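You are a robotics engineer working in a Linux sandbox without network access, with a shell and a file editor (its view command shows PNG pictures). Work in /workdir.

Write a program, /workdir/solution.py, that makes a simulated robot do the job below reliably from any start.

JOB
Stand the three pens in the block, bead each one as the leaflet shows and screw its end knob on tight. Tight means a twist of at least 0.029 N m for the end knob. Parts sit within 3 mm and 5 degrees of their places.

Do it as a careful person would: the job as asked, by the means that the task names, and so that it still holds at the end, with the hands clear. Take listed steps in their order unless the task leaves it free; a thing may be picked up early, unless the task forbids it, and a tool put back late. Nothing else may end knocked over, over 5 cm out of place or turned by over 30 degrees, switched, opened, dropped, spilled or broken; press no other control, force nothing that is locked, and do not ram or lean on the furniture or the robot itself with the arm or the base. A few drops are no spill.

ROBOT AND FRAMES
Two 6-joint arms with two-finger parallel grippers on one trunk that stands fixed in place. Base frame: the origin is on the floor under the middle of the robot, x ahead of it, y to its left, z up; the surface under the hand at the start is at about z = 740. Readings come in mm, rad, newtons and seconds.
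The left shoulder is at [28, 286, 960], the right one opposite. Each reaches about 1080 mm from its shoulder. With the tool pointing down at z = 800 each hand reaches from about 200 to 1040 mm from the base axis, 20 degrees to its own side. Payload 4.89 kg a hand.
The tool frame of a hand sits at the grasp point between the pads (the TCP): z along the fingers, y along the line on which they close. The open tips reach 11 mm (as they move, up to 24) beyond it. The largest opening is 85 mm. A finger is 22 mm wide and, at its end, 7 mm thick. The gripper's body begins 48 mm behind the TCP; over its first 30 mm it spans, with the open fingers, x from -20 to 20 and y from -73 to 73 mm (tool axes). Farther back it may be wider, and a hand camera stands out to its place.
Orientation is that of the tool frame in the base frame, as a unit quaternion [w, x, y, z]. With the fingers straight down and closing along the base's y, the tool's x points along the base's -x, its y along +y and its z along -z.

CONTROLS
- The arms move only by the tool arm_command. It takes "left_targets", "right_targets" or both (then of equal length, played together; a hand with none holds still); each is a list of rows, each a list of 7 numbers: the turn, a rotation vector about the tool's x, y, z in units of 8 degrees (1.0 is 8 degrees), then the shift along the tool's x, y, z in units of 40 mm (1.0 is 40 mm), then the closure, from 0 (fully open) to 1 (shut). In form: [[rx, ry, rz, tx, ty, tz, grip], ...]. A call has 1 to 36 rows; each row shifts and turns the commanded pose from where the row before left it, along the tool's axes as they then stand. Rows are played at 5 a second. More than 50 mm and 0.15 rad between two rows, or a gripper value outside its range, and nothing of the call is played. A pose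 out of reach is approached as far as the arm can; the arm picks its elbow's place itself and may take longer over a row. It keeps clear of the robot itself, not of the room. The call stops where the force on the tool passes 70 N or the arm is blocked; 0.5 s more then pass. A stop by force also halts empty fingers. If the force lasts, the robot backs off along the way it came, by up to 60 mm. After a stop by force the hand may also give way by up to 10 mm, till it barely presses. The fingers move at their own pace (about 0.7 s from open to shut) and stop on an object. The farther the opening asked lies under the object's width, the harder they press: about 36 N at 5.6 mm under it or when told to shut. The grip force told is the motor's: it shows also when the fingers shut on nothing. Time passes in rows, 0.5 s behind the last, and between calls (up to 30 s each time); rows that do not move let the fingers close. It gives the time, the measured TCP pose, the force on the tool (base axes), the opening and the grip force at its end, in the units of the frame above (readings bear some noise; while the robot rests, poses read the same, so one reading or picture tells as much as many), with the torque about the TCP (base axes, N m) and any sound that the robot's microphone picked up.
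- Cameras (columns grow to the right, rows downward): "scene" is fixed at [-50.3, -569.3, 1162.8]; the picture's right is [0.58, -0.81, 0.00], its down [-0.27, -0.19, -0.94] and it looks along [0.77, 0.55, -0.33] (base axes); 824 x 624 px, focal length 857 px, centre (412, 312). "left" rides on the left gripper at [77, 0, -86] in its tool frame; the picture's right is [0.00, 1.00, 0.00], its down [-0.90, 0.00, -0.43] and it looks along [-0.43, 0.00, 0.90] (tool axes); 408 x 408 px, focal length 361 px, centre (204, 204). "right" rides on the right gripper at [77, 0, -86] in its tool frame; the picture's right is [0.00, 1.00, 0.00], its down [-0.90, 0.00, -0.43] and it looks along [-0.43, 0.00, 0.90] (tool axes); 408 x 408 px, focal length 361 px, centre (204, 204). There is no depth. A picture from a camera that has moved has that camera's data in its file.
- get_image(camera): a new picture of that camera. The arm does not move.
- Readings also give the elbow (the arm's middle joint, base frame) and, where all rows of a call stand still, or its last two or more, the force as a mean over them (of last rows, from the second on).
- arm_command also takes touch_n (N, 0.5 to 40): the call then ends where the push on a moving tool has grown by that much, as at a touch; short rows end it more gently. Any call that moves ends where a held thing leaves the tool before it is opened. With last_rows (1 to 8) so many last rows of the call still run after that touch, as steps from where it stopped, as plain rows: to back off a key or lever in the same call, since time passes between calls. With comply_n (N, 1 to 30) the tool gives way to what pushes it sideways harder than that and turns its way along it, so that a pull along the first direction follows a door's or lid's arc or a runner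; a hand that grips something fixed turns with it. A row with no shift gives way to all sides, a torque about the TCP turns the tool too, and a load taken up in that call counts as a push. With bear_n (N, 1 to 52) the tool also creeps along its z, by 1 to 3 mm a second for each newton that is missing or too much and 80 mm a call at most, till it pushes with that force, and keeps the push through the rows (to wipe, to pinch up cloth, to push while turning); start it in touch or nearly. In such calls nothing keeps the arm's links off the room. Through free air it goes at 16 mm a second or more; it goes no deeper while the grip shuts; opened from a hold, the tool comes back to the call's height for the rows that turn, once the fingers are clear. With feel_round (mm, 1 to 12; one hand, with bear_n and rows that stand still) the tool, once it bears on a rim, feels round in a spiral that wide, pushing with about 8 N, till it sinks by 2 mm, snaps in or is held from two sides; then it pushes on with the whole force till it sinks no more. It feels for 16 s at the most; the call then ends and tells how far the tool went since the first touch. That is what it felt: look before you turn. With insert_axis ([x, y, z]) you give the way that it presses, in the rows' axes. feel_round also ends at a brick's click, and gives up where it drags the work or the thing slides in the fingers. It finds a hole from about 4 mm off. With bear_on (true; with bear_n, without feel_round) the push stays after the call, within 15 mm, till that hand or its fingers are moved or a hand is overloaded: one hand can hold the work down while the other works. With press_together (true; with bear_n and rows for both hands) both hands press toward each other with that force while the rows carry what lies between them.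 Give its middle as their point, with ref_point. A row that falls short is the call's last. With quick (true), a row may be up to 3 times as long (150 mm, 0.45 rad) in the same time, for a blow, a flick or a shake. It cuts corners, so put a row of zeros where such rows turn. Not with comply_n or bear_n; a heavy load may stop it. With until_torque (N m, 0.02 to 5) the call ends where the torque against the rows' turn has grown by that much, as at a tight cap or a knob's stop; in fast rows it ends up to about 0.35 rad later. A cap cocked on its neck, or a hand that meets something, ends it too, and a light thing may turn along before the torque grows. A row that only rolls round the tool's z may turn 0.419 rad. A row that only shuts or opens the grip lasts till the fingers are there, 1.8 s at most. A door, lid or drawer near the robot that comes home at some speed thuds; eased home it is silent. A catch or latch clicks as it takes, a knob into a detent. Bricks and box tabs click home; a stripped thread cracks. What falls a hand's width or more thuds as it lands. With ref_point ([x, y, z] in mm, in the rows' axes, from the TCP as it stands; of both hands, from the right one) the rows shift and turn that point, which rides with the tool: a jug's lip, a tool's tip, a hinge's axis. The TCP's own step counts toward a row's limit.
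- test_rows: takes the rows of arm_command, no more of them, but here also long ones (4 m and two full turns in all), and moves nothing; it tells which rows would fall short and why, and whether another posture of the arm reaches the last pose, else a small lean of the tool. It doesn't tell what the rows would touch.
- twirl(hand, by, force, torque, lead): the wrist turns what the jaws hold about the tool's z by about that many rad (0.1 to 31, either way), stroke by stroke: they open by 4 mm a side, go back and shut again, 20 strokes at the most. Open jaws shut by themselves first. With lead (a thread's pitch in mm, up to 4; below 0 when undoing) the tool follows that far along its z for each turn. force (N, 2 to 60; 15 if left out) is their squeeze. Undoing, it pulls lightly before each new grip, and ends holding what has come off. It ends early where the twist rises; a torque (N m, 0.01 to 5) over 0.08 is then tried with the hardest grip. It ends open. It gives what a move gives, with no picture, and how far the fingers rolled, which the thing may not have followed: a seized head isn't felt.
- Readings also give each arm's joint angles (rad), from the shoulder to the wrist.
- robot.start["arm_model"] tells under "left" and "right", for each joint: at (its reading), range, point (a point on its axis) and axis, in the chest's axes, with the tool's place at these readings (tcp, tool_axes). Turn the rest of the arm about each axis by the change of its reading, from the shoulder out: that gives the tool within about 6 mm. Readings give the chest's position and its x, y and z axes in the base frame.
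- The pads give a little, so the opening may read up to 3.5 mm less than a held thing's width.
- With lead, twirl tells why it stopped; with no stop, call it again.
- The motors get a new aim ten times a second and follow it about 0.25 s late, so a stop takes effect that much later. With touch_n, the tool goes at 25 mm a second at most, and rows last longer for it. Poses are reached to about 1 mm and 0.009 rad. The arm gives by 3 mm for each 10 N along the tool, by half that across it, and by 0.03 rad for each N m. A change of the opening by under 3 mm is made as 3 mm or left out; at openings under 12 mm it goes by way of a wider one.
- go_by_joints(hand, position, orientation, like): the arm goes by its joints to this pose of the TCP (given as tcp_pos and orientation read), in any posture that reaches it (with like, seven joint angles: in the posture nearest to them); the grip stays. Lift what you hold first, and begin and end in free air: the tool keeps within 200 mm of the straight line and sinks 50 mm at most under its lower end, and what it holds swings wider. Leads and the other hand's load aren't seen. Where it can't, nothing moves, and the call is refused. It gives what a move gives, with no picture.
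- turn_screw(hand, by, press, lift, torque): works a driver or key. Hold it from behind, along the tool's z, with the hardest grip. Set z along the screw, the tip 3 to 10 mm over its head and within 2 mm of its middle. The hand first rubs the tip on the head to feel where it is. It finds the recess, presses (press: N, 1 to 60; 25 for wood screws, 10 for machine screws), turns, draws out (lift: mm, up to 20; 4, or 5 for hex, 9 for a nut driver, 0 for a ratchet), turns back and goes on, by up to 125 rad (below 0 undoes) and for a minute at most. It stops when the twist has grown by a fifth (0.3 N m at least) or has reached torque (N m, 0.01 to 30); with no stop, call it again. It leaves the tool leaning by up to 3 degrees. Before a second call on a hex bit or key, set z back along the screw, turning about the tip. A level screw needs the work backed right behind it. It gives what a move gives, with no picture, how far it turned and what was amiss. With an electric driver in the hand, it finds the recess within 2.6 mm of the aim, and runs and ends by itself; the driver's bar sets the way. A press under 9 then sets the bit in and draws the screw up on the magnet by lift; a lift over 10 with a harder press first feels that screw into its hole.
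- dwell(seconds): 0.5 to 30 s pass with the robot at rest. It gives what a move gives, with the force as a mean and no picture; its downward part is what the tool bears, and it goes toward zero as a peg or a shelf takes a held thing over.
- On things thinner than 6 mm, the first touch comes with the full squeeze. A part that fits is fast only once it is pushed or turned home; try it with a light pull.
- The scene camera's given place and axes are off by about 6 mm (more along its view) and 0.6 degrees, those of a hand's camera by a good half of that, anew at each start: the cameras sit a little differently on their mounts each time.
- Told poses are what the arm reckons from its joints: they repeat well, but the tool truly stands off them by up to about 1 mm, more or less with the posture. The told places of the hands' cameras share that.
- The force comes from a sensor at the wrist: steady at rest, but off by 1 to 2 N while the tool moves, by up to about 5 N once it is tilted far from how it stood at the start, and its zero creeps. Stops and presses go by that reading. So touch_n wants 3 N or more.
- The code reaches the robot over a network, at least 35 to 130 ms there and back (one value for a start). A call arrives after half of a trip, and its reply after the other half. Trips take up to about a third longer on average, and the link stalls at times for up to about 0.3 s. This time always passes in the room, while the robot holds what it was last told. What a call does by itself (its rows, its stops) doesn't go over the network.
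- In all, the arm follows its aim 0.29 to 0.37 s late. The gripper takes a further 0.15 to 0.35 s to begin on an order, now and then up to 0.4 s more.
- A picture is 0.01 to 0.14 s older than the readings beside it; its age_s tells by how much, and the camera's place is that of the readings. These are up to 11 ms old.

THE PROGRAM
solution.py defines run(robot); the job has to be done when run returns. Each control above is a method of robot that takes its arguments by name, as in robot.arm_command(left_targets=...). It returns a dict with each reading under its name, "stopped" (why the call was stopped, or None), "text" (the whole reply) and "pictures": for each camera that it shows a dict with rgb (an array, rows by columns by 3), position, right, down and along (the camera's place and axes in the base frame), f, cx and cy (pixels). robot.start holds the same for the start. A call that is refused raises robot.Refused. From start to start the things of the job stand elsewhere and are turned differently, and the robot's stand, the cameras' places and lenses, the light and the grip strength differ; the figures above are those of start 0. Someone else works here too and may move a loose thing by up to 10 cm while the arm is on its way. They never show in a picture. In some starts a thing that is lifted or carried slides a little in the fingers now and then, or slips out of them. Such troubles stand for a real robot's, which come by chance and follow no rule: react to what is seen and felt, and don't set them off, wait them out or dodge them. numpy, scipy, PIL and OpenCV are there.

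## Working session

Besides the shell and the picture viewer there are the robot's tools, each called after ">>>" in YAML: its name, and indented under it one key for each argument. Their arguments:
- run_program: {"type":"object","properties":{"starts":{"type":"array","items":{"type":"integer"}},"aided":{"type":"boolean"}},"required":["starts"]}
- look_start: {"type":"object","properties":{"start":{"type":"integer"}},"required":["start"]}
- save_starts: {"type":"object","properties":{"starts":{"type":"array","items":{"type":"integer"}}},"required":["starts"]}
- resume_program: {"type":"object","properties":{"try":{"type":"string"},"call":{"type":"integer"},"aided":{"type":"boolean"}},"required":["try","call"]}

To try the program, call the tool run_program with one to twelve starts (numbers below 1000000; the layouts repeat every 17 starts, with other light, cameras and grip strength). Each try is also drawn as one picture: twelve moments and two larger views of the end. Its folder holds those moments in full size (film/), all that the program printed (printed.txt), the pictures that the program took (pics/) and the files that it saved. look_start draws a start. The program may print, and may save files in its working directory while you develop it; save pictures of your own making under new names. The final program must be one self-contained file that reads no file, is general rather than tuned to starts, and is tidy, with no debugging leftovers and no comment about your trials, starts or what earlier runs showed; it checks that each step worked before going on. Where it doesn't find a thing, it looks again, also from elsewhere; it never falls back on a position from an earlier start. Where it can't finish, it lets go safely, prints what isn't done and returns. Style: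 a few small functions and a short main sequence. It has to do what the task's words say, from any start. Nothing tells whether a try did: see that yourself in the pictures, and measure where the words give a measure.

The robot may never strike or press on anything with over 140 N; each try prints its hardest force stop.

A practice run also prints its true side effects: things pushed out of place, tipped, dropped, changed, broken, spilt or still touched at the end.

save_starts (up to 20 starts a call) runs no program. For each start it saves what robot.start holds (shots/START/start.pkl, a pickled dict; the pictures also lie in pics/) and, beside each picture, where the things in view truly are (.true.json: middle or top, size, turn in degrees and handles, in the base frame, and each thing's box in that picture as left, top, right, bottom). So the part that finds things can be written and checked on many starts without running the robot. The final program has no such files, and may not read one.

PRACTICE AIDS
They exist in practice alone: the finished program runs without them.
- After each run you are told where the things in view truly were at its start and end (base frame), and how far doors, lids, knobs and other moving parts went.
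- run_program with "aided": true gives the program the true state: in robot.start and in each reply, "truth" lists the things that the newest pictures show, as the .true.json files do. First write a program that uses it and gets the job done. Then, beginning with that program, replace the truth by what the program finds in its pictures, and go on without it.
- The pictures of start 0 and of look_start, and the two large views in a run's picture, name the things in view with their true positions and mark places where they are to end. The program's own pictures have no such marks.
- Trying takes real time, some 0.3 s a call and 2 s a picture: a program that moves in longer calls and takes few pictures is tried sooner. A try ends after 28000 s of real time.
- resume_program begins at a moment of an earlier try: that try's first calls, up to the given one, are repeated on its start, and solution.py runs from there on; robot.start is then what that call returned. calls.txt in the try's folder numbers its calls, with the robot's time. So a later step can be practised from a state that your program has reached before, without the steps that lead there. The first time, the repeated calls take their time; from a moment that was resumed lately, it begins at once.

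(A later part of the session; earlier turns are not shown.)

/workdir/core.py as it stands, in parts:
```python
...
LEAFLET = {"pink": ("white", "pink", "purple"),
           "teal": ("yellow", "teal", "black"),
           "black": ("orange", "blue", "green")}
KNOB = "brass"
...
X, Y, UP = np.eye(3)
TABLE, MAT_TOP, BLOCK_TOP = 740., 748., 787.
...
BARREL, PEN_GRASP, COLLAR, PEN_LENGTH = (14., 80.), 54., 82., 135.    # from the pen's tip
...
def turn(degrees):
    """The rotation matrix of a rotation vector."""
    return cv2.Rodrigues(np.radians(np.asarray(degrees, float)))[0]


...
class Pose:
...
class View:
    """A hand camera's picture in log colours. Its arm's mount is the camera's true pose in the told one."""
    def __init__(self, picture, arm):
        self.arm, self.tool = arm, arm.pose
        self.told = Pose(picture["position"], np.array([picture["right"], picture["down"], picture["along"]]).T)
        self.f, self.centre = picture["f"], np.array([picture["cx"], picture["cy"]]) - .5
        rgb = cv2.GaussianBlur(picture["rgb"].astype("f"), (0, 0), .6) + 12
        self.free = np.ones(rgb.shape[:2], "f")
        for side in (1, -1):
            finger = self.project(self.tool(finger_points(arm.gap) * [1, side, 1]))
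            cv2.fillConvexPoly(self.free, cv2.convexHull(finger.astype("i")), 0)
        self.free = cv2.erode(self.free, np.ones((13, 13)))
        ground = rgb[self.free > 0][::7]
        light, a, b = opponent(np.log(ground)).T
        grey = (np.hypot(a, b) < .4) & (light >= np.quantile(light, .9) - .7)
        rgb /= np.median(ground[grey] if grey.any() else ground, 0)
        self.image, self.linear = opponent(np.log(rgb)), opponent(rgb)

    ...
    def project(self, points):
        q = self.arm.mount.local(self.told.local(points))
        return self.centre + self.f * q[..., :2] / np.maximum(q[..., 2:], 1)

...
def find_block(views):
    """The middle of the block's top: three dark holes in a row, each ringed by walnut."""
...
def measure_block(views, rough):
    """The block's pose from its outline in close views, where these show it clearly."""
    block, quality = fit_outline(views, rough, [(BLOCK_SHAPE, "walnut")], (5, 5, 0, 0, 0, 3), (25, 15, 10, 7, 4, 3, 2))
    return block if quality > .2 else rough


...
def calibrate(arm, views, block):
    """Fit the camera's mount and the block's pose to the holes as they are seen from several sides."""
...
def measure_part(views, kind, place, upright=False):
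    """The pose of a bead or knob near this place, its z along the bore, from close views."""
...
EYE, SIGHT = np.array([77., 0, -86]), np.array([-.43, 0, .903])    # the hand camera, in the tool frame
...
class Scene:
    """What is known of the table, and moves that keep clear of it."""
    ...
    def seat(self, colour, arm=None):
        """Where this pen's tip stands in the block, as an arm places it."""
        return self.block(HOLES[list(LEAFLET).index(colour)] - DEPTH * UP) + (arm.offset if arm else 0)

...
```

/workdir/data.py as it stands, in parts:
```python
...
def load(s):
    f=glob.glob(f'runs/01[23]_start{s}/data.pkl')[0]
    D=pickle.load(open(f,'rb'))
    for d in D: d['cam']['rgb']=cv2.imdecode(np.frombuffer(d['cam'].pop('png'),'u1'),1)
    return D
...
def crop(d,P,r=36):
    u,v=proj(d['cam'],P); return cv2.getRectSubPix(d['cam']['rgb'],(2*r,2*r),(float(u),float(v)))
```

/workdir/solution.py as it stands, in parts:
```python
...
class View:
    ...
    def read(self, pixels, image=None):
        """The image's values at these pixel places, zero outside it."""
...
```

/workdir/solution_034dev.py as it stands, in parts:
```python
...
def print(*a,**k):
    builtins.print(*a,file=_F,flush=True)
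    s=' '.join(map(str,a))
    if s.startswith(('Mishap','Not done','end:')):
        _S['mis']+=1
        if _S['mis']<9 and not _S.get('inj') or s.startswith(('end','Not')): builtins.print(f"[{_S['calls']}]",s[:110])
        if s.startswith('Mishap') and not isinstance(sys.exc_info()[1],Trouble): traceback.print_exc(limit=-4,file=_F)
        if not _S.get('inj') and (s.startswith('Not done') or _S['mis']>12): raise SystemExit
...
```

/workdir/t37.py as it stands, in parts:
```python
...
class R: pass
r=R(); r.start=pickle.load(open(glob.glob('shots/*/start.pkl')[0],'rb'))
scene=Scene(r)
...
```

>>> run_program:
  starts: [148,152,153,154,155,156,157,158,159,160,161,162]
  aided: false

```text
start 148: the program ran to its end; ended at 2450 s after 1069 calls; force stops 0; side effects: none; picture: runs/042_start148/film.png
truly, at the start (base frame, mm): pen block middle [683.0, 15.0, 763.0], turned -31.0 degrees; beadable pen middle [696.0, 236.0, 761.0], turned -84.0 degrees; small bead middle [659.0, -253.0, 755.0], turned -132.0 degrees; large bead middle [595.0, -112.0, 757.0], turned 94.0 degrees; hexagon bead middle [477.0, -244.0, 747.0], turned -109.0 degrees; beadable pen middle [701.0, 183.0, 761.0], turned -84.0 degrees; hexagon bead middle [513.0, -202.0, 755.0], turned -139.0 degrees; large bead middle [670.0, -210.0, 757.0], turned 93.0 degrees; small bead middle [610.0, -213.0, 755.0], turned 93.0 degrees; beadable pen middle [691.0, 288.0, 761.0], turned -84.0 degrees; large bead middle [612.0, -273.0, 757.0], turned 93.0 degrees; small bead middle [538.0, -126.0, 755.0], turned -74.0 degrees; hexagon bead middle [719.0, -177.0, 755.0], turned -161.0 degrees; end knob middle [547.0, -156.0, 755.0], turned 93.0 degrees; end knob middle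 [550.0, -216.0, 755.0], turned 93.0 degrees; end knob middle [552.0, -276.0, 755.0], turned 93.0 degrees
truly, at the end (base frame, mm): pen block middle [683.0, 15.0, 763.0], turned -32.0 degrees; beadable pen middle [631.0, 48.0, 814.0], turned -113.0 degrees; small bead middle [631.0, 47.0, 836.0], turned -168.0 degrees; large bead middle [632.0, 47.0, 852.0], turned 147.0 degrees; hexagon bead middle [631.0, 47.0, 868.0], turned -72.0 degrees; beadable pen middle [684.0, 15.0, 814.0], turned -40.0 degrees; hexagon bead middle [684.0, 15.0, 836.0], turned 105.0 degrees; large bead middle [684.0, 15.0, 852.0], turned 56.0 degrees; small bead middle [684.0, 15.0, 868.0], turned 150.0 degrees; beadable pen middle [736.0, -18.0, 814.0], turned -54.0 degrees; large bead middle [736.0, -19.0, 838.0], turned 141.0 degrees; small bead middle [736.0, -19.0, 854.0], turned -17.0 degrees; hexagon bead middle [736.0, -19.0, 868.0], turned -79.0 degrees; end knob middle [684.0, 15.0, 882.0], turned 125.0 degrees; end knob middle [631.0, 47.0, 882.0], turned 41.0 degrees; end knob middle [736.0, -19.0, 882.0], turned 135.0 degrees
Mishap: the white bead has turned in the fingers
Mishap: the right arm stopped in row 6 (right hand): the held thing left the tool; the commanded pose is now the measured one
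Mishap: the teal bead has turned in the fingers
Mishap: the brass part has slid in the fingers

start 152: the program ran to its end; ended at 2106 s after 930 calls; force stops 0; side effects: none; picture: runs/042_start152/film.png
truly, at the start (base frame, mm): pen block middle [753.0, -57.0, 763.0], turned -155.0 degrees; beadable pen middle [751.0, 243.0, 761.0], turned -54.0 degrees; small bead middle [578.0, -308.0, 747.0], turned -142.0 degrees; large bead middle [570.0, -171.0, 749.0], turned 76.0 degrees; hexagon bead middle [728.0, -331.0, 755.0], turned -165.0 degrees; beadable pen middle [783.0, 200.0, 761.0], turned -54.0 degrees; hexagon bead middle [780.0, -188.0, 755.0], turned -98.0 degrees; large bead middle [750.0, -266.0, 757.0], turned 92.0 degrees; small bead middle [690.0, -268.0, 755.0], turned 92.0 degrees; beadable pen middle [721.0, 285.0, 761.0], turned -54.0 degrees; large bead middle [692.0, -328.0, 757.0], turned 92.0 degrees; small bead middle [741.0, -183.0, 755.0], turned 16.0 degrees; hexagon bead middle [784.0, -322.0, 755.0], turned 53.0 degrees; end knob middle [627.0, -210.0, 755.0], turned 92.0 degrees; end knob middle [630.0, -270.0, 755.0], turned 92.0 degrees; end knob middle [629.0, -322.0, 755.0], turned 180.0 degrees
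truly, at the end (base frame, mm): pen block middle [754.0, -56.0, 763.0], turned -155.0 degrees; beadable pen middle [810.0, -30.0, 814.0], turned -113.0 degrees; small bead middle [810.0, -31.0, 836.0], turned -82.0 degrees; large bead middle [810.0, -30.0, 852.0], turned 24.0 degrees; hexagon bead middle [810.0, -30.0, 868.0], turned -81.0 degrees; beadable pen middle [754.0, -57.0, 814.0], turned -111.0 degrees; hexagon bead middle [754.0, -58.0, 836.0], turned -85.0 degrees; large bead middle [754.0, -58.0, 852.0], turned 138.0 degrees; small bead middle [754.0, -58.0, 868.0], turned 142.0 degrees; beadable pen middle [698.0, -83.0, 814.0], turned -129.0 degrees; large bead middle [698.0, -83.0, 838.0], turned 109.0 degrees; small bead middle [697.0, -83.0, 854.0], turned 74.0 degrees; hexagon bead middle [698.0, -83.0, 868.0], turned 96.0 degrees; end knob middle [698.0, -83.0, 882.0], turned 122.0 degrees; end knob middle [754.0, -58.0, 882.0], turned 102.0 degrees; end knob middle [810.0, -30.0, 882.0], turned -138.0 degrees

start 153: the program ran to its end; ended at 2323 s after 1029 calls; force stops 0; side effects: none; picture: runs/042_start153/film.png
truly, at the start (base frame, mm): pen block middle [653.0, -18.0, 763.0], turned 166.0 degrees; beadable pen middle [674.0, 267.0, 761.0], turned -95.0 degrees; small bead middle [631.0, -261.0, 755.0], turned -70.0 degrees; large bead middle [495.0, -174.0, 757.0], turned 115.0 degrees; hexagon bead middle [581.0, -282.0, 755.0], turned 91.0 degrees; beadable pen middle [669.0, 214.0, 761.0], turned -95.0 degrees; hexagon bead middle [651.0, -120.0, 755.0], turned -128.0 degrees; large bead middle [581.0, -222.0, 757.0], turned 91.0 degrees; small bead middle [495.0, -213.0, 755.0], turned -108.0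 degrees; beadable pen middle [679.0, 319.0, 761.0], turned -95.0 degrees; large bead middle [516.0, -273.0, 757.0], turned 33.0 degrees; small bead middle [567.0, -90.0, 748.0], turned 106.0 degrees; hexagon bead middle [494.0, -128.0, 755.0], turned -160.0 degrees; end knob middle [460.0, -163.0, 755.0], turned 91.0 degrees; end knob middle [461.0, -223.0, 755.0], turned 91.0 degrees; end knob middle [461.0, -283.0, 755.0], turned 91.0 degrees
truly, at the end (base frame, mm): pen block middle [654.0, -17.0, 763.0], turned 166.0 degrees; beadable pen middle [713.0, -34.0, 814.0], turned -145.0 degrees; small bead middle [713.0, -34.0, 836.0], turned -31.0 degrees; large bead middle [713.0, -34.0, 852.0], turned 141.0 degrees; hexagon bead middle [712.0, -34.0, 868.0], turned 159.0 degrees; beadable pen middle [654.0, -19.0, 814.0], turned -127.0 degrees; hexagon bead middle [654.0, -19.0, 836.0], turned -76.0 degrees; large bead middle [653.0, -19.0, 852.0], turned 148.0 degrees; small bead middle [654.0, -20.0, 868.0], turned -3.0 degrees; beadable pen middle [593.0, -3.0, 814.0], turned -130.0 degrees; large bead middle [592.0, -3.0, 838.0], turned 85.0 degrees; small bead middle [592.0, -3.0, 854.0], turned 6.0 degrees; hexagon bead middle [592.0, -3.0, 868.0], turned -134.0 degrees; end knob middle [712.0, -34.0, 882.0], turned 111.0 degrees; end knob middle [653.0, -19.0, 882.0], turned 99.0 degrees; end knob middle [592.0, -3.0, 882.0], turned -63.0 degrees
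Mishap: the brass part does not go onto the black pen

start 154: the program ran to its end; ended at 3236 s after 1469 calls; force stops 0; side effects: none; picture: runs/042_start154/film.png
truly, at the start (base frame, mm): pen block middle [786.0, 7.0, 763.0], turned 8.0 degrees; beadable pen middle [748.0, 220.0, 761.0], turned -99.0 degrees; small bead middle [553.0, -326.0, 748.0], turned -89.0 degrees; large bead middle [778.0, -150.0, 757.0], turned -141.0 degrees; hexagon bead middle [755.0, -324.0, 755.0], turned 95.0 degrees; beadable pen middle [740.0, 168.0, 761.0], turned -99.0 degrees; hexagon bead middle [653.0, -181.0, 755.0], turned -22.0 degrees; large bead middle [750.0, -265.0, 757.0], turned 95.0 degrees; small bead middle [690.0, -270.0, 755.0], turned 95.0 degrees; beadable pen middle [757.0, 272.0, 761.0], turned -99.0 degrees; large bead middle [695.0, -330.0, 757.0], turned 95.0 degrees; small bead middle [586.0, -168.0, 755.0], turned -32.0 degrees; hexagon bead middle [738.0, -164.0, 755.0], turned -2.0 degrees; end knob middle [625.0, -215.0, 755.0], turned 95.0 degrees; end knob middle [630.0, -275.0, 755.0], turned 95.0 degrees; end knob middle [635.0, -335.0, 755.0], turned 95.0 degrees
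truly, at the end (base frame, mm): pen block middle [783.0, 6.0, 763.0], turned 8.0 degrees; beadable pen middle [721.0, -2.0, 814.0], turned -127.0 degrees; small bead middle [721.0, -1.0, 836.0], turned -14.0 degrees; large bead middle [721.0, -2.0, 852.0], turned 119.0 degrees; hexagon bead middle [721.0, -2.0, 868.0], turned 42.0 degrees; beadable pen middle [782.0, 6.0, 814.0], turned -157.0 degrees; hexagon bead middle [783.0, 6.0, 836.0], turned 43.0 degrees; large bead middle [782.0, 6.0, 852.0], turned 47.0 degrees; small bead middle [782.0, 6.0, 868.0], turned -78.0 degrees; beadable pen middle [843.0, 16.0, 814.0], turned -164.0 degrees; large bead middle [843.0, 17.0, 838.0], turned 74.0 degrees; small bead middle [843.0, 17.0, 854.0], turned -59.0 degrees; hexagon bead middle [843.0, 17.0, 868.0], turned -59.0 degrees; end knob middle [843.0, 17.0, 882.0], turned -144.0 degrees; end knob middle [721.0, -2.0, 882.0], turned 26.0 degrees; end knob middle [782.0, 6.0, 882.0], turned 140.0 degrees
Mishap: the teal bead has turned in the fingers
Mishap: the purple part has slid in the fingers
Mishap: the black bead has turned in the fingers
Mishap: the black bead has turned in the fingers
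Mishap: the brass part does not go onto the pink pen
Mishap: the left arm stopped in row 11 (left hand): the held thing left the tool; the commanded pose is now the measured one

start 155: the program ran to its end; ended at 1883 s after 818 calls; force stops 0; side effects: none; picture: runs/042_start155/film.png
truly, at the start (base frame, mm): pen block middle [553.0, 67.0, 763.0], turned 40.0 degrees; beadable pen middle [548.0, 295.0, 761.0], turned -62.0 degrees; small bead middle [618.0, -279.0, 755.0], turned 86.0 degrees; large bead middle [512.0, -119.0, 757.0], turned 164.0 degrees; hexagon bead middle [558.0, -275.0, 755.0], turned 86.0 degrees; beadable pen middle [573.0, 248.0, 761.0], turned -62.0 degrees; hexagon bead middle [590.0, -173.0, 755.0], turned 130.0 degrees; large bead middle [561.0, -215.0, 757.0], turned 86.0 degrees; small bead middle [502.0, -212.0, 755.0], turned 86.0 degrees; beadable pen middle [523.0, 341.0, 761.0], turned -62.0 degrees; large bead middle [522.0, -279.0, 757.0], turned -30.0 degrees; small bead middle [396.0, -98.0, 747.0], turned -73.0 degrees; hexagon bead middle [476.0, -264.0, 755.0], turned 40.0 degrees; end knob middle [445.0, -148.0, 755.0], turned 86.0 degrees; end knob middle [442.0, -208.0, 755.0], turned 86.0 degrees; end knob middle [438.0, -268.0, 755.0], turned 86.0 degrees
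truly, at the end (base frame, mm): pen block middle [553.0, 68.0, 763.0], turned 40.0 degrees; beadable pen middle [505.0, 29.0, 814.0], turned -129.0 degrees; small bead middle [505.0, 30.0, 836.0], turned 151.0 degrees; large bead middle [505.0, 29.0, 852.0], turned -150.0 degrees; hexagon bead middle [506.0, 30.0, 868.0], turned 172.0 degrees; beadable pen middle [552.0, 68.0, 814.0], turned -128.0 degrees; hexagon bead middle [552.0, 68.0, 836.0], turned 172.0 degrees; large bead middle [552.0, 67.0, 852.0], turned 160.0 degrees; small bead middle [552.0, 67.0, 868.0], turned 156.0 degrees; beadable pen middle [601.0, 108.0, 814.0], turned -145.0 degrees; large bead middle [601.0, 109.0, 838.0], turned -40.0 degrees; small bead middle [601.0, 109.0, 854.0], turned -48.0 degrees; hexagon bead middle [601.0, 109.0, 868.0], turned 53.0 degrees; end knob middle [600.0, 108.0, 882.0], turned 131.0 degrees; end knob middle [552.0, 67.0, 882.0], turned 104.0 degrees; end knob middle [506.0, 30.0, 882.0], turned 133.0 degrees

start 156: the program ran to its end; ended at 2280 s after 1000 calls; force stops 0; side effects: none; picture: runs/042_start156/film.png
truly, at the start (base frame, mm): pen block middle [833.0, 110.0, 763.0], turned 96.0 degrees; beadable pen middle [769.0, 314.0, 761.0], turned -110.0 degrees; small bead middle [761.0, -233.0, 755.0], turned 174.0 degrees; large bead middle [578.0, -65.0, 757.0], turned -22.0 degrees; hexagon bead middle [726.0, -227.0, 755.0], turned 89.0 degrees; beadable pen middle [751.0, 264.0, 761.0], turned -110.0 degrees; hexagon bead middle [726.0, -37.0, 749.0], turned 173.0 degrees; large bead middle [725.0, -152.0, 757.0], turned 29.0 degrees; small bead middle [667.0, -166.0, 755.0], turned 89.0 degrees; beadable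 pen middle [787.0, 363.0, 761.0], turned -110.0 degrees; large bead middle [646.0, -221.0, 757.0], turned 168.0 degrees; small bead middle [647.0, -106.0, 755.0], turned -47.0 degrees; hexagon bead middle [680.0, -55.0, 755.0], turned -91.0 degrees; end knob middle [613.0, -76.0, 755.0], turned -32.0 degrees; end knob middle [607.0, -165.0, 755.0], turned 89.0 degrees; end knob middle [606.0, -225.0, 755.0], turned 89.0 degrees
truly, at the end (base frame, mm): pen block middle [833.0, 110.0, 763.0], turned 97.0 degrees; beadable pen middle [840.0, 48.0, 814.0], turned -113.0 degrees; small bead middle [840.0, 48.0, 836.0], turned 140.0 degrees; large bead middle [839.0, 48.0, 852.0], turned 83.0 degrees; hexagon bead middle [839.0, 47.0, 868.0], turned 63.0 degrees; beadable pen middle [833.0, 110.0, 814.0], turned -97.0 degrees; hexagon bead middle [833.0, 109.0, 836.0], turned -57.0 degrees; large bead middle [833.0, 110.0, 852.0], turned -13.0 degrees; small bead middle [833.0, 109.0, 868.0], turned 158.0 degrees; beadable pen middle [826.0, 171.0, 814.0], turned -114.0 degrees; large bead middle [826.0, 171.0, 838.0], turned -89.0 degrees; small bead middle [826.0, 172.0, 854.0], turned 26.0 degrees; hexagon bead middle [826.0, 171.0, 868.0], turned -110.0 degrees; end knob middle [826.0, 171.0, 882.0], turned 17.0 degrees; end knob middle [833.0, 109.0, 882.0], turned 125.0 degrees; end knob middle [839.0, 47.0, 882.0], turned 146.0 degrees
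Mishap: the left arm stopped in row 4 (left hand): the held thing left the tool; the commanded pose is now the measured one

start 157: the program ran to its end; ended at 1955 s after 850 calls; force stops 0; side effects: none; picture: runs/042_start157/film.png
truly, at the start (base frame, mm): pen block middle [669.0, 79.0, 763.0], turned -82.0 degrees; beadable pen middle [699.0, 290.0, 761.0], turned -92.0 degrees; small bead middle [524.0, -189.0, 755.0], turned -166.0 degrees; large bead middle [589.0, 3.0, 750.0], turned 42.0 degrees; hexagon bead middle [679.0, -228.0, 755.0], turned 90.0 degrees; beadable pen middle [697.0, 237.0, 761.0], turned -92.0 degrees; hexagon bead middle [718.0, -38.0, 749.0], turned -177.0 degrees; large bead middle [679.0, -168.0, 757.0], turned 90.0 degrees; small bead middle [619.0, -169.0, 755.0], turned 90.0 degrees; beadable pen middle [701.0, 342.0, 761.0], turned -92.0 degrees; large bead middle [619.0, -229.0, 757.0], turned 90.0 degrees; small bead middle [707.0, -92.0, 755.0], turned -176.0 degrees; hexagon bead middle [658.0, -134.0, 755.0], turned 7.0 degrees; end knob middle [559.0, -109.0, 755.0], turned 90.0 degrees; end knob middle [559.0, -169.0, 755.0], turned 90.0 degrees; end knob middle [559.0, -229.0, 755.0], turned 90.0 degrees
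truly, at the end (base frame, mm): pen block middle [668.0, 78.0, 763.0], turned -82.0 degrees; beadable pen middle [660.0, 139.0, 814.0], turned -114.0 degrees; small bead middle [660.0, 140.0, 836.0], turned -176.0 degrees; large bead middle [660.0, 140.0, 852.0], turned 99.0 degrees; hexagon bead middle [660.0, 140.0, 868.0], turned 173.0 degrees; beadable pen middle [669.0, 78.0, 814.0], turned -86.0 degrees; hexagon bead middle [668.0, 77.0, 836.0], turned 168.0 degrees; large bead middle [669.0, 77.0, 852.0], turned 145.0 degrees; small bead middle [669.0, 77.0, 868.0], turned 138.0 degrees; beadable pen middle [677.0, 16.0, 814.0], turned -79.0 degrees; large bead middle [678.0, 16.0, 838.0], turned 149.0 degrees; small bead middle [678.0, 16.0, 854.0], turned -121.0 degrees; hexagon bead middle [678.0, 16.0, 868.0], turned 47.0 degrees; end knob middle [678.0, 16.0, 882.0], turned 110.0 degrees; end knob middle [660.0, 139.0, 882.0], turned 140.0 degrees; end knob middle [669.0, 77.0, 882.0], turned 108.0 degrees

start 158: the program ran to its end; ended at 2257 s after 959 calls; force stops 0; side effects: none; picture: runs/042_start158/film.png
truly, at the start (base frame, mm): pen block middle [760.0, 93.0, 763.0], turned -128.0 degrees; beadable pen middle [739.0, 296.0, 761.0], turned -80.0 degrees; small bead middle [734.0, -190.0, 755.0], turned -145.0 degrees; large bead middle [639.0, -51.0, 757.0], turned -88.0 degrees; hexagon bead middle [682.0, -224.0, 755.0], turned 88.0 degrees; beadable pen middle [749.0, 243.0, 761.0], turned -80.0 degrees; hexagon bead middle [674.0, -84.0, 755.0], turned -170.0 degrees; large bead middle [685.0, -164.0, 757.0], turned 88.0 degrees; small bead middle [653.0, -166.0, 755.0], turned -171.0 degrees; beadable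 pen middle [730.0, 347.0, 761.0], turned -80.0 degrees; large bead middle [609.0, -215.0, 757.0], turned -67.0 degrees; small bead middle [700.0, -23.0, 747.0], turned 177.0 degrees; hexagon bead middle [757.0, -22.0, 747.0], turned 173.0 degrees; end knob middle [567.0, -99.0, 755.0], turned 88.0 degrees; end knob middle [565.0, -159.0, 755.0], turned 88.0 degrees; end knob middle [562.0, -219.0, 755.0], turned 88.0 degrees
truly, at the end (base frame, mm): pen block middle [759.0, 93.0, 763.0], turned -128.0 degrees; beadable pen middle [796.0, 142.0, 814.0], turned -116.0 degrees; small bead middle [797.0, 142.0, 836.0], turned 169.0 degrees; large bead middle [796.0, 142.0, 852.0], turned -92.0 degrees; hexagon bead middle [796.0, 142.0, 868.0], turned 67.0 degrees; beadable pen middle [760.0, 92.0, 814.0], turned -114.0 degrees; hexagon bead middle [760.0, 91.0, 836.0], turned -135.0 degrees; large bead middle [760.0, 90.0, 852.0], turned 90.0 degrees; small bead middle [760.0, 90.0, 868.0], turned -118.0 degrees; beadable pen middle [721.0, 43.0, 814.0], turned -115.0 degrees; large bead middle [721.0, 43.0, 838.0], turned 6.0 degrees; small bead middle [721.0, 43.0, 854.0], turned -59.0 degrees; hexagon bead middle [721.0, 43.0, 868.0], turned -135.0 degrees; end knob middle [721.0, 43.0, 882.0], turned 119.0 degrees; end knob middle [760.0, 90.0, 882.0], turned 92.0 degrees; end knob middle [796.0, 142.0, 882.0], turned 154.0 degrees

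start 159: the program ran to its end; ended at 2870 s after 1261 calls; force stops 0; side effects: none; picture: runs/042_start159/film.png
truly, at the start (base frame, mm): pen block middle [623.0, 9.0, 763.0], turned -58.0 degrees; beadable pen middle [593.0, 222.0, 761.0], turned -98.0 degrees; small bead middle [673.0, -322.0, 755.0], turned -88.0 degrees; large bead middle [536.0, -211.0, 757.0], turned -12.0 degrees; hexagon bead middle [608.0, -330.0, 755.0], turned 90.0 degrees; beadable pen middle [585.0, 170.0, 761.0], turned -98.0 degrees; hexagon bead middle [463.0, -142.0, 749.0], turned -175.0 degrees; large bead middle [607.0, -270.0, 757.0], turned 90.0 degrees; small bead middle [547.0, -271.0, 755.0], turned 90.0 degrees; beadable pen middle [600.0, 274.0, 761.0], turned -98.0 degrees; large bead middle [548.0, -331.0, 757.0], turned 90.0 degrees; small bead middle [448.0, -209.0, 754.0], turned 180.0 degrees; hexagon bead middle [604.0, -119.0, 747.0], turned -67.0 degrees; end knob middle [487.0, -211.0, 755.0], turned 90.0 degrees; end knob middle [487.0, -271.0, 755.0], turned 90.0 degrees; end knob middle [488.0, -331.0, 755.0], turned 90.0 degrees
truly, at the end (base frame, mm): pen block middle [622.0, 8.0, 763.0], turned -58.0 degrees; beadable pen middle [590.0, 60.0, 814.0], turned -107.0 degrees; small bead middle [590.0, 60.0, 836.0], turned -28.0 degrees; large bead middle [590.0, 60.0, 852.0], turned 63.0 degrees; hexagon bead middle [590.0, 60.0, 868.0], turned 172.0 degrees; beadable pen middle [623.0, 8.0, 814.0], turned -52.0 degrees; hexagon bead middle [623.0, 8.0, 836.0], turned 164.0 degrees; large bead middle [623.0, 9.0, 852.0], turned 153.0 degrees; small bead middle [624.0, 9.0, 868.0], turned -34.0 degrees; beadable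 pen middle [655.0, -44.0, 814.0], turned -67.0 degrees; large bead middle [655.0, -44.0, 838.0], turned 166.0 degrees; small bead middle [655.0, -45.0, 854.0], turned -161.0 degrees; hexagon bead middle [655.0, -45.0, 868.0], turned -80.0 degrees; end knob middle [623.0, 8.0, 882.0], turned 121.0 degrees; end knob middle [590.0, 60.0, 882.0], turned 117.0 degrees; end knob middle [655.0, -45.0, 882.0], turned 143.0 degrees
Mishap: the blue bead has turned in the fingers
Mishap: the black part has slid in the fingers
Mishap: the black bead has turned in the fingers
Mishap: the brass part does not go onto the pink pen

start 160: the program ran to its end; ended at 2575 s after 1147 calls; force stops 0; side effects: none; picture: runs/042_start160/film.png
truly, at the start (base frame, mm): pen block middle [758.0, 63.0, 763.0], turned 150.0 degrees; beadable pen middle [716.0, 270.0, 761.0], turned -91.0 degrees; small bead middle [766.0, -237.0, 755.0], turned -148.0 degrees; large bead middle [656.0, -71.0, 749.0], turned -96.0 degrees; hexagon bead middle [700.0, -273.0, 755.0], turned 95.0 degrees; beadable pen middle [715.0, 217.0, 761.0], turned -91.0 degrees; hexagon bead middle [749.0, -118.0, 755.0], turned 109.0 degrees; large bead middle [695.0, -213.0, 757.0], turned 95.0 degrees; small bead middle [606.0, -186.0, 755.0], turned 167.0 degrees; beadable pen middle [718.0, 322.0, 761.0], turned -91.0 degrees; large bead middle [641.0, -278.0, 757.0], turned 95.0 degrees; small bead middle [598.0, -119.0, 755.0], turned 179.0 degrees; hexagon bead middle [646.0, -153.0, 755.0], turned -18.0 degrees; end knob middle [517.0, -81.0, 746.0], turned -123.0 degrees; end knob middle [576.0, -223.0, 755.0], turned 95.0 degrees; end knob middle [581.0, -283.0, 755.0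], turned 95.0 degrees
truly, at the end (base frame, mm): pen block middle [757.0, 64.0, 763.0], turned 150.0 degrees; beadable pen middle [810.0, 32.0, 814.0], turned -100.0 degrees; small bead middle [810.0, 31.0, 836.0], turned -102.0 degrees; large bead middle [811.0, 32.0, 852.0], turned -50.0 degrees; hexagon bead middle [811.0, 32.0, 868.0], turned 161.0 degrees; beadable pen middle [757.0, 63.0, 814.0], turned -111.0 degrees; hexagon bead middle [756.0, 63.0, 836.0], turned 45.0 degrees; large bead middle [756.0, 62.0, 852.0], turned 147.0 degrees; small bead middle [756.0, 62.0, 868.0], turned -147.0 degrees; beadable pen middle [703.0, 95.0, 814.0], turned -114.0 degrees; large bead middle [703.0, 94.0, 838.0], turned 149.0 degrees; small bead middle [703.0, 94.0, 854.0], turned -117.0 degrees; hexagon bead middle [703.0, 94.0, 868.0], turned 49.0 degrees; end knob middle [756.0, 62.0, 882.0], turned 145.0 degrees; end knob middle [703.0, 94.0, 882.0], turned 31.0 degrees; end knob middle [811.0, 31.0, 882.0], turned 148.0 degrees
Mishap: the yellow part has slid in the fingers
Mishap: the brass part has slid in the fingers

start 161: the program ran to its end; ended at 2461 s after 1044 calls; force stops 0; side effects: none; picture: runs/042_start161/film.png
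truly, at the start (base frame, mm): pen block middle [614.0, -48.0, 763.0], turned -15.0 degrees; beadable pen middle [622.0, 187.0, 761.0], turned -89.0 degrees; small bead middle [669.0, -378.0, 755.0], turned 90.0 degrees; large bead middle [555.0, -222.0, 757.0], turned -89.0 degrees; hexagon bead middle [609.0, -378.0, 755.0], turned 90.0 degrees; beadable pen middle [623.0, 134.0, 761.0], turned -89.0 degrees; hexagon bead middle [467.0, -196.0, 749.0], turned 179.0 degrees; large bead middle [609.0, -318.0, 757.0], turned 90.0 degrees; small bead middle [549.0, -318.0, 755.0], turned 90.0 degrees; beadable pen middle [621.0, 239.0, 761.0], turned -89.0 degrees; large bead middle [569.0, -382.0, 757.0], turned 71.0 degrees; small bead middle [590.0, -230.0, 755.0], turned -174.0 degrees; hexagon bead middle [651.0, -192.0, 749.0], turned 176.0 degrees; end knob middle [488.0, -258.0, 755.0], turned 90.0 degrees; end knob middle [489.0, -318.0, 755.0], turned 90.0 degrees; end knob middle [489.0, -378.0, 755.0], turned 90.0 degrees
truly, at the end (base frame, mm): pen block middle [614.0, -48.0, 763.0], turned -15.0 degrees; beadable pen middle [554.0, -33.0, 814.0], turned -132.0 degrees; small bead middle [554.0, -32.0, 836.0], turned 159.0 degrees; large bead middle [554.0, -33.0, 852.0], turned -151.0 degrees; hexagon bead middle [554.0, -33.0, 868.0], turned 166.0 degrees; beadable pen middle [614.0, -47.0, 814.0], turned -170.0 degrees; hexagon bead middle [614.0, -46.0, 836.0], turned -127.0 degrees; large bead middle [613.0, -46.0, 852.0], turned 160.0 degrees; small bead middle [613.0, -46.0, 868.0], turned 161.0 degrees; beadable pen middle [673.0, -64.0, 814.0], turned 173.0 degrees; large bead middle [673.0, -64.0, 838.0], turned 170.0 degrees; small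 bead middle [672.0, -64.0, 854.0], turned -130.0 degrees; hexagon bead middle [672.0, -64.0, 868.0], turned -20.0 degrees; end knob middle [613.0, -46.0, 882.0], turned 121.0 degrees; end knob middle [554.0, -33.0, 882.0], turned 143.0 degrees; end knob middle [673.0, -64.0, 882.0], turned 129.0 degrees
Mishap: the left arm stopped in row 13 (left hand): the held thing left the tool; the commanded pose is now the measured one
Mishap: the pink pen can't be stood up from this grasp
Mishap: the pink bead has turned in the fingers

start 162: the program ran to its end; ended at 1996 s after 867 calls; force stops 0; side effects: none; picture: runs/042_start162/film.png
truly, at the start (base frame, mm): pen block middle [664.0, -29.0, 763.0], turned 180.0 degrees; beadable pen middle [676.0, 184.0, 761.0], turned -68.0 degrees; small bead middle [686.0, -378.0, 755.0], turned 85.0 degrees; large bead middle [498.0, -197.0, 757.0], turned -171.0 degrees; hexagon bead middle [615.0, -376.0, 755.0], turned 144.0 degrees; beadable pen middle [696.0, 135.0, 761.0], turned -68.0 degrees; hexagon bead middle [699.0, -220.0, 755.0], turned -106.0 degrees; large bead middle [632.0, -313.0, 757.0], turned 85.0 degrees; small bead middle [478.0, -328.0, 755.0], turned -60.0 degrees; beadable pen middle [656.0, 232.0, 761.0], turned -68.0 degrees; large bead middle [543.0, -351.0, 757.0], turned -149.0 degrees; small bead middle [551.0, -231.0, 755.0], turned -24.0 degrees; hexagon bead middle [692.0, -318.0, 755.0], turned 85.0 degrees; end knob middle [518.0, -243.0, 755.0], turned 85.0 degrees; end knob middle [513.0, -302.0, 755.0], turned 85.0 degrees; end knob middle [507.0, -362.0, 755.0], turned 85.0 degrees
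truly, at the end (base frame, mm): pen block middle [664.0, -29.0, 763.0], turned 180.0 degrees; beadable pen middle [726.0, -30.0, 814.0], turned -130.0 degrees; small bead middle [727.0, -30.0, 836.0], turned -127.0 degrees; large bead middle [726.0, -30.0, 852.0], turned -128.0 degrees; hexagon bead middle [726.0, -31.0, 868.0], turned -143.0 degrees; beadable pen middle [664.0, -30.0, 814.0], turned -112.0 degrees; hexagon bead middle [663.0, -30.0, 836.0], turned -77.0 degrees; large bead middle [663.0, -30.0, 852.0], turned 137.0 degrees; small bead middle [664.0, -30.0, 868.0], turned 26.0 degrees; beadable pen middle [602.0, -29.0, 814.0], turned -116.0 degrees; large bead middle [601.0, -29.0, 838.0], turned -40.0 degrees; small bead middle [602.0, -28.0, 854.0], turned 87.0 degrees; hexagon bead middle [602.0, -28.0, 868.0], turned 162.0 degrees; end knob middle [726.0, -31.0, 882.0], turned 120.0 degrees; end knob middle [663.0, -30.0, 882.0], turned 104.0 degrees; end knob middle [602.0, -28.0, 882.0], turned 131.0 degrees
```

```bash
cd /workdir && cmp solution.py runs/042_start162/solution.py && cp solution.py solution_042.py && grep -c "Not done" runs/042_start*/printed.txt | tr '\n' ' ' && cat > t40.py <<'E'
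import glob,os,json,pickle,sys
import numpy as np
from PIL import Image, ImageDraw
from core import *
class R: pass
r=R(); r.start=pickle.load(open(glob.glob('shots/*/start.pkl')[0],'rb'))
CAM=np.array([[0,1,0],[-.903,0,-.43],[-.43,0,.903]]).T
END={148:(683,15,-32),152:(754,-56,-155),153:(654,-17,166),154:(783,6,8),155:(553,68,40),156:(833,110,97),157:(668,78,-82),158:(759,93,-128),159:(622,8,-58),160:(757,64,150),161:(614,-48,-15),162:(664,-29,180)}
sheet=Image.new('RGB',(170*9,170*4))
for n,(s,(bx,by,yaw)) in enumerate(END.items()):
    f=sorted(glob.glob(f'runs/042_start{s}/pics/*.png'),key=lambda p:int(os.path.basename(p).split('_')[0]))[3:]
    scene=Scene(r)
    def view(p):
        j=json.load(open(p.replace('.png','.json'))); j['rgb']=np.array(Image.open(p).convert('RGB'))
        arm=scene.arms['right' in p]
        A=np.array([j['right'],j['down'],j['along']]).T@CAM.T
        arm.pose=Pose(np.array(j['position'])-A@EYE,A); arm.gap=40
        return View(j,arm)
    first=[view(p) for p in f[:22]]
    b0=find_block(first[:8])
    for arm in scene.arms:
        own=[v for v in first if v.arm is arm]
        calibrate(arm,own,calibrate(arm,own,b0))
    out=[]
    for k,colour in enumerate(sorted(LEAFLET)):
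        ps=f[len(f)-9+3*k:len(f)-6+3*k]
        vs=[view(p) for p in ps]
        scene.block=measure_block(vs,Pose((bx,by,BLOCK_TOP),turn(yaw*UP)))
        place=scene.seat(colour)+PEN_LENGTH*UP
        knob=measure_part(vs,KNOB,place,upright=True)
        out.append(f'{colour} {np.linalg.norm((knob.p-place)[:2]):.1f}')
        u,v=vs[1].project(place-22*UP)
        q=Image.open(ps[1]).convert('RGB').crop((int(u-60),int(v-60),int(u+60),int(v+60))).resize((170,170))
        ImageDraw.Draw(q).text((2,2),f'{s} {colour}',fill='red'); sheet.paste(q,(170*(3*(n%3)+k),170*(n//3)))
    print(s,out,flush=True)
sheet.save('v/end42.png')
E
echo; python t40.py
```

```text
runs/042_start148/printed.txt:0 runs/042_start152/printed.txt:0 runs/042_start153/printed.txt:0 runs/042_start154/printed.txt:0 runs/042_start155/printed.txt:0 runs/042_start156/printed.txt:0 runs/042_start157/printed.txt:0 runs/042_start158/printed.txt:0 runs/042_start159/printed.txt:0 runs/042_start160/printed.txt:0 runs/042_start161/printed.txt:0 runs/042_start162/printed.txt:0 
148 ['black 1.9', 'pink 0.6', 'teal 0.5']Traceback (most recent call last):
  File "/workdir/t40.py", line 20, in <module>
    b0=find_block(first[:8])
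  File "/workdir/core.py", line 311, in find_block
    raise Trouble("the block is not in sight")
core.Trouble: the block is not in sight
```

View /workdir/v/end42.png

```text
The path /workdir/v/end42.png does not exist. Please provide a valid path.
```

```bash
cd /workdir && sed -i 's/def view(p):/def view(p,gap=40):/; s/arm.gap=40/arm.gap=gap/; s/first=\[view(p) for/first=[view(p,85) for/' t40.py && python t40.py
```

```text
148 ['black 1.9', 'pink 0.7', 'teal 0.5']
152 ['black 0.8', 'pink 0.6', 'teal 1.9']
153 ['black 1.6', 'pink 1.9', 'teal 1.4']
154 ['black 1.3', 'pink 0.6', 'teal 0.6']
155 ['black 0.5', 'pink 1.4', 'teal 1.4']
156 ['black 0.2', 'pink 2.1', 'teal 0.8']
157 ['black 1.1', 'pink 0.1', 'teal 1.4']
158 ['black 0.6', 'pink 1.8', 'teal 2.8']
159 ['black 0.7', 'pink 1.0', 'teal 0.4']
160 ['black 1.5', 'pink 1.4', 'teal 1.9']
161 ['black 1.9', 'pink 0.8', 'teal 1.9']
162 ['black 0.6', 'pink 0.8', 'teal 1.6']
```

View /workdir/v/end42.png

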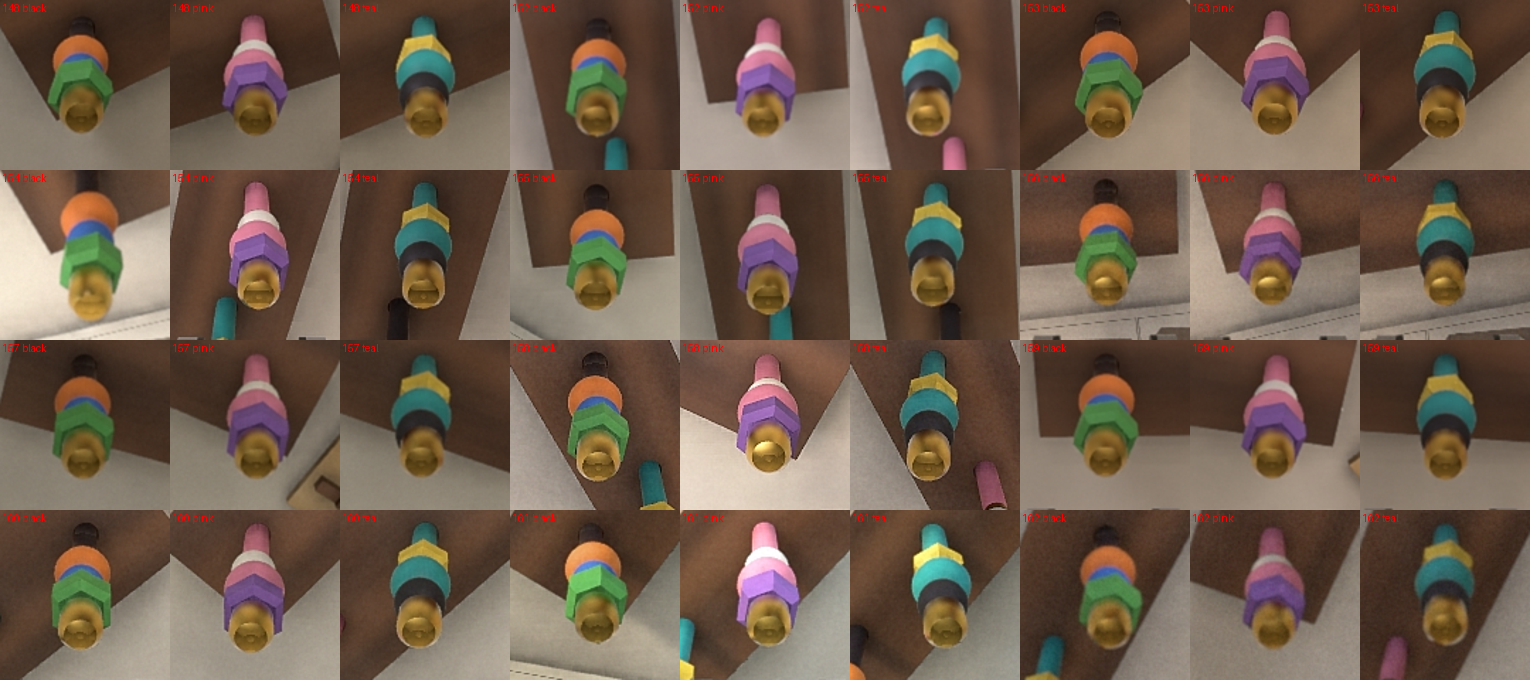

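```bash
cd /workdir && cmp solution.py solution_042.py && python -c "import ast;ast.parse(open('solution.py').read());print('ok')" && grep -nE "open\(|truth|pickle|imwrite|start [0-9]" solution.py; for s in $(seq 152 162) 148; do cat runs/042_start$s/printed.txt; done | sed -E 's/Mishap: //; s/the (white|teal|black|blue|pink|purple|yellow|brass) (bead|part)/the \2/; s/.*held thing left.*/drop/; s/onto the .*/onto pen/' | sort | uniq -c; for s in 148 $(seq 152 162); do echo -n "$s:$(grep -c Mishap runs/042_start$s/printed.txt) "; done
```

```text
ok
      4 drop
      8 the bead has turned in the fingers
      3 the part does not go onto pen
      5 the part has slid in the fingers
      1 the pink pen can't be stood up from this grasp
148:4 152:0 153:1 154:6 155:0 156:1 157:0 158:0 159:4 160:2 161:3 162:0 
```

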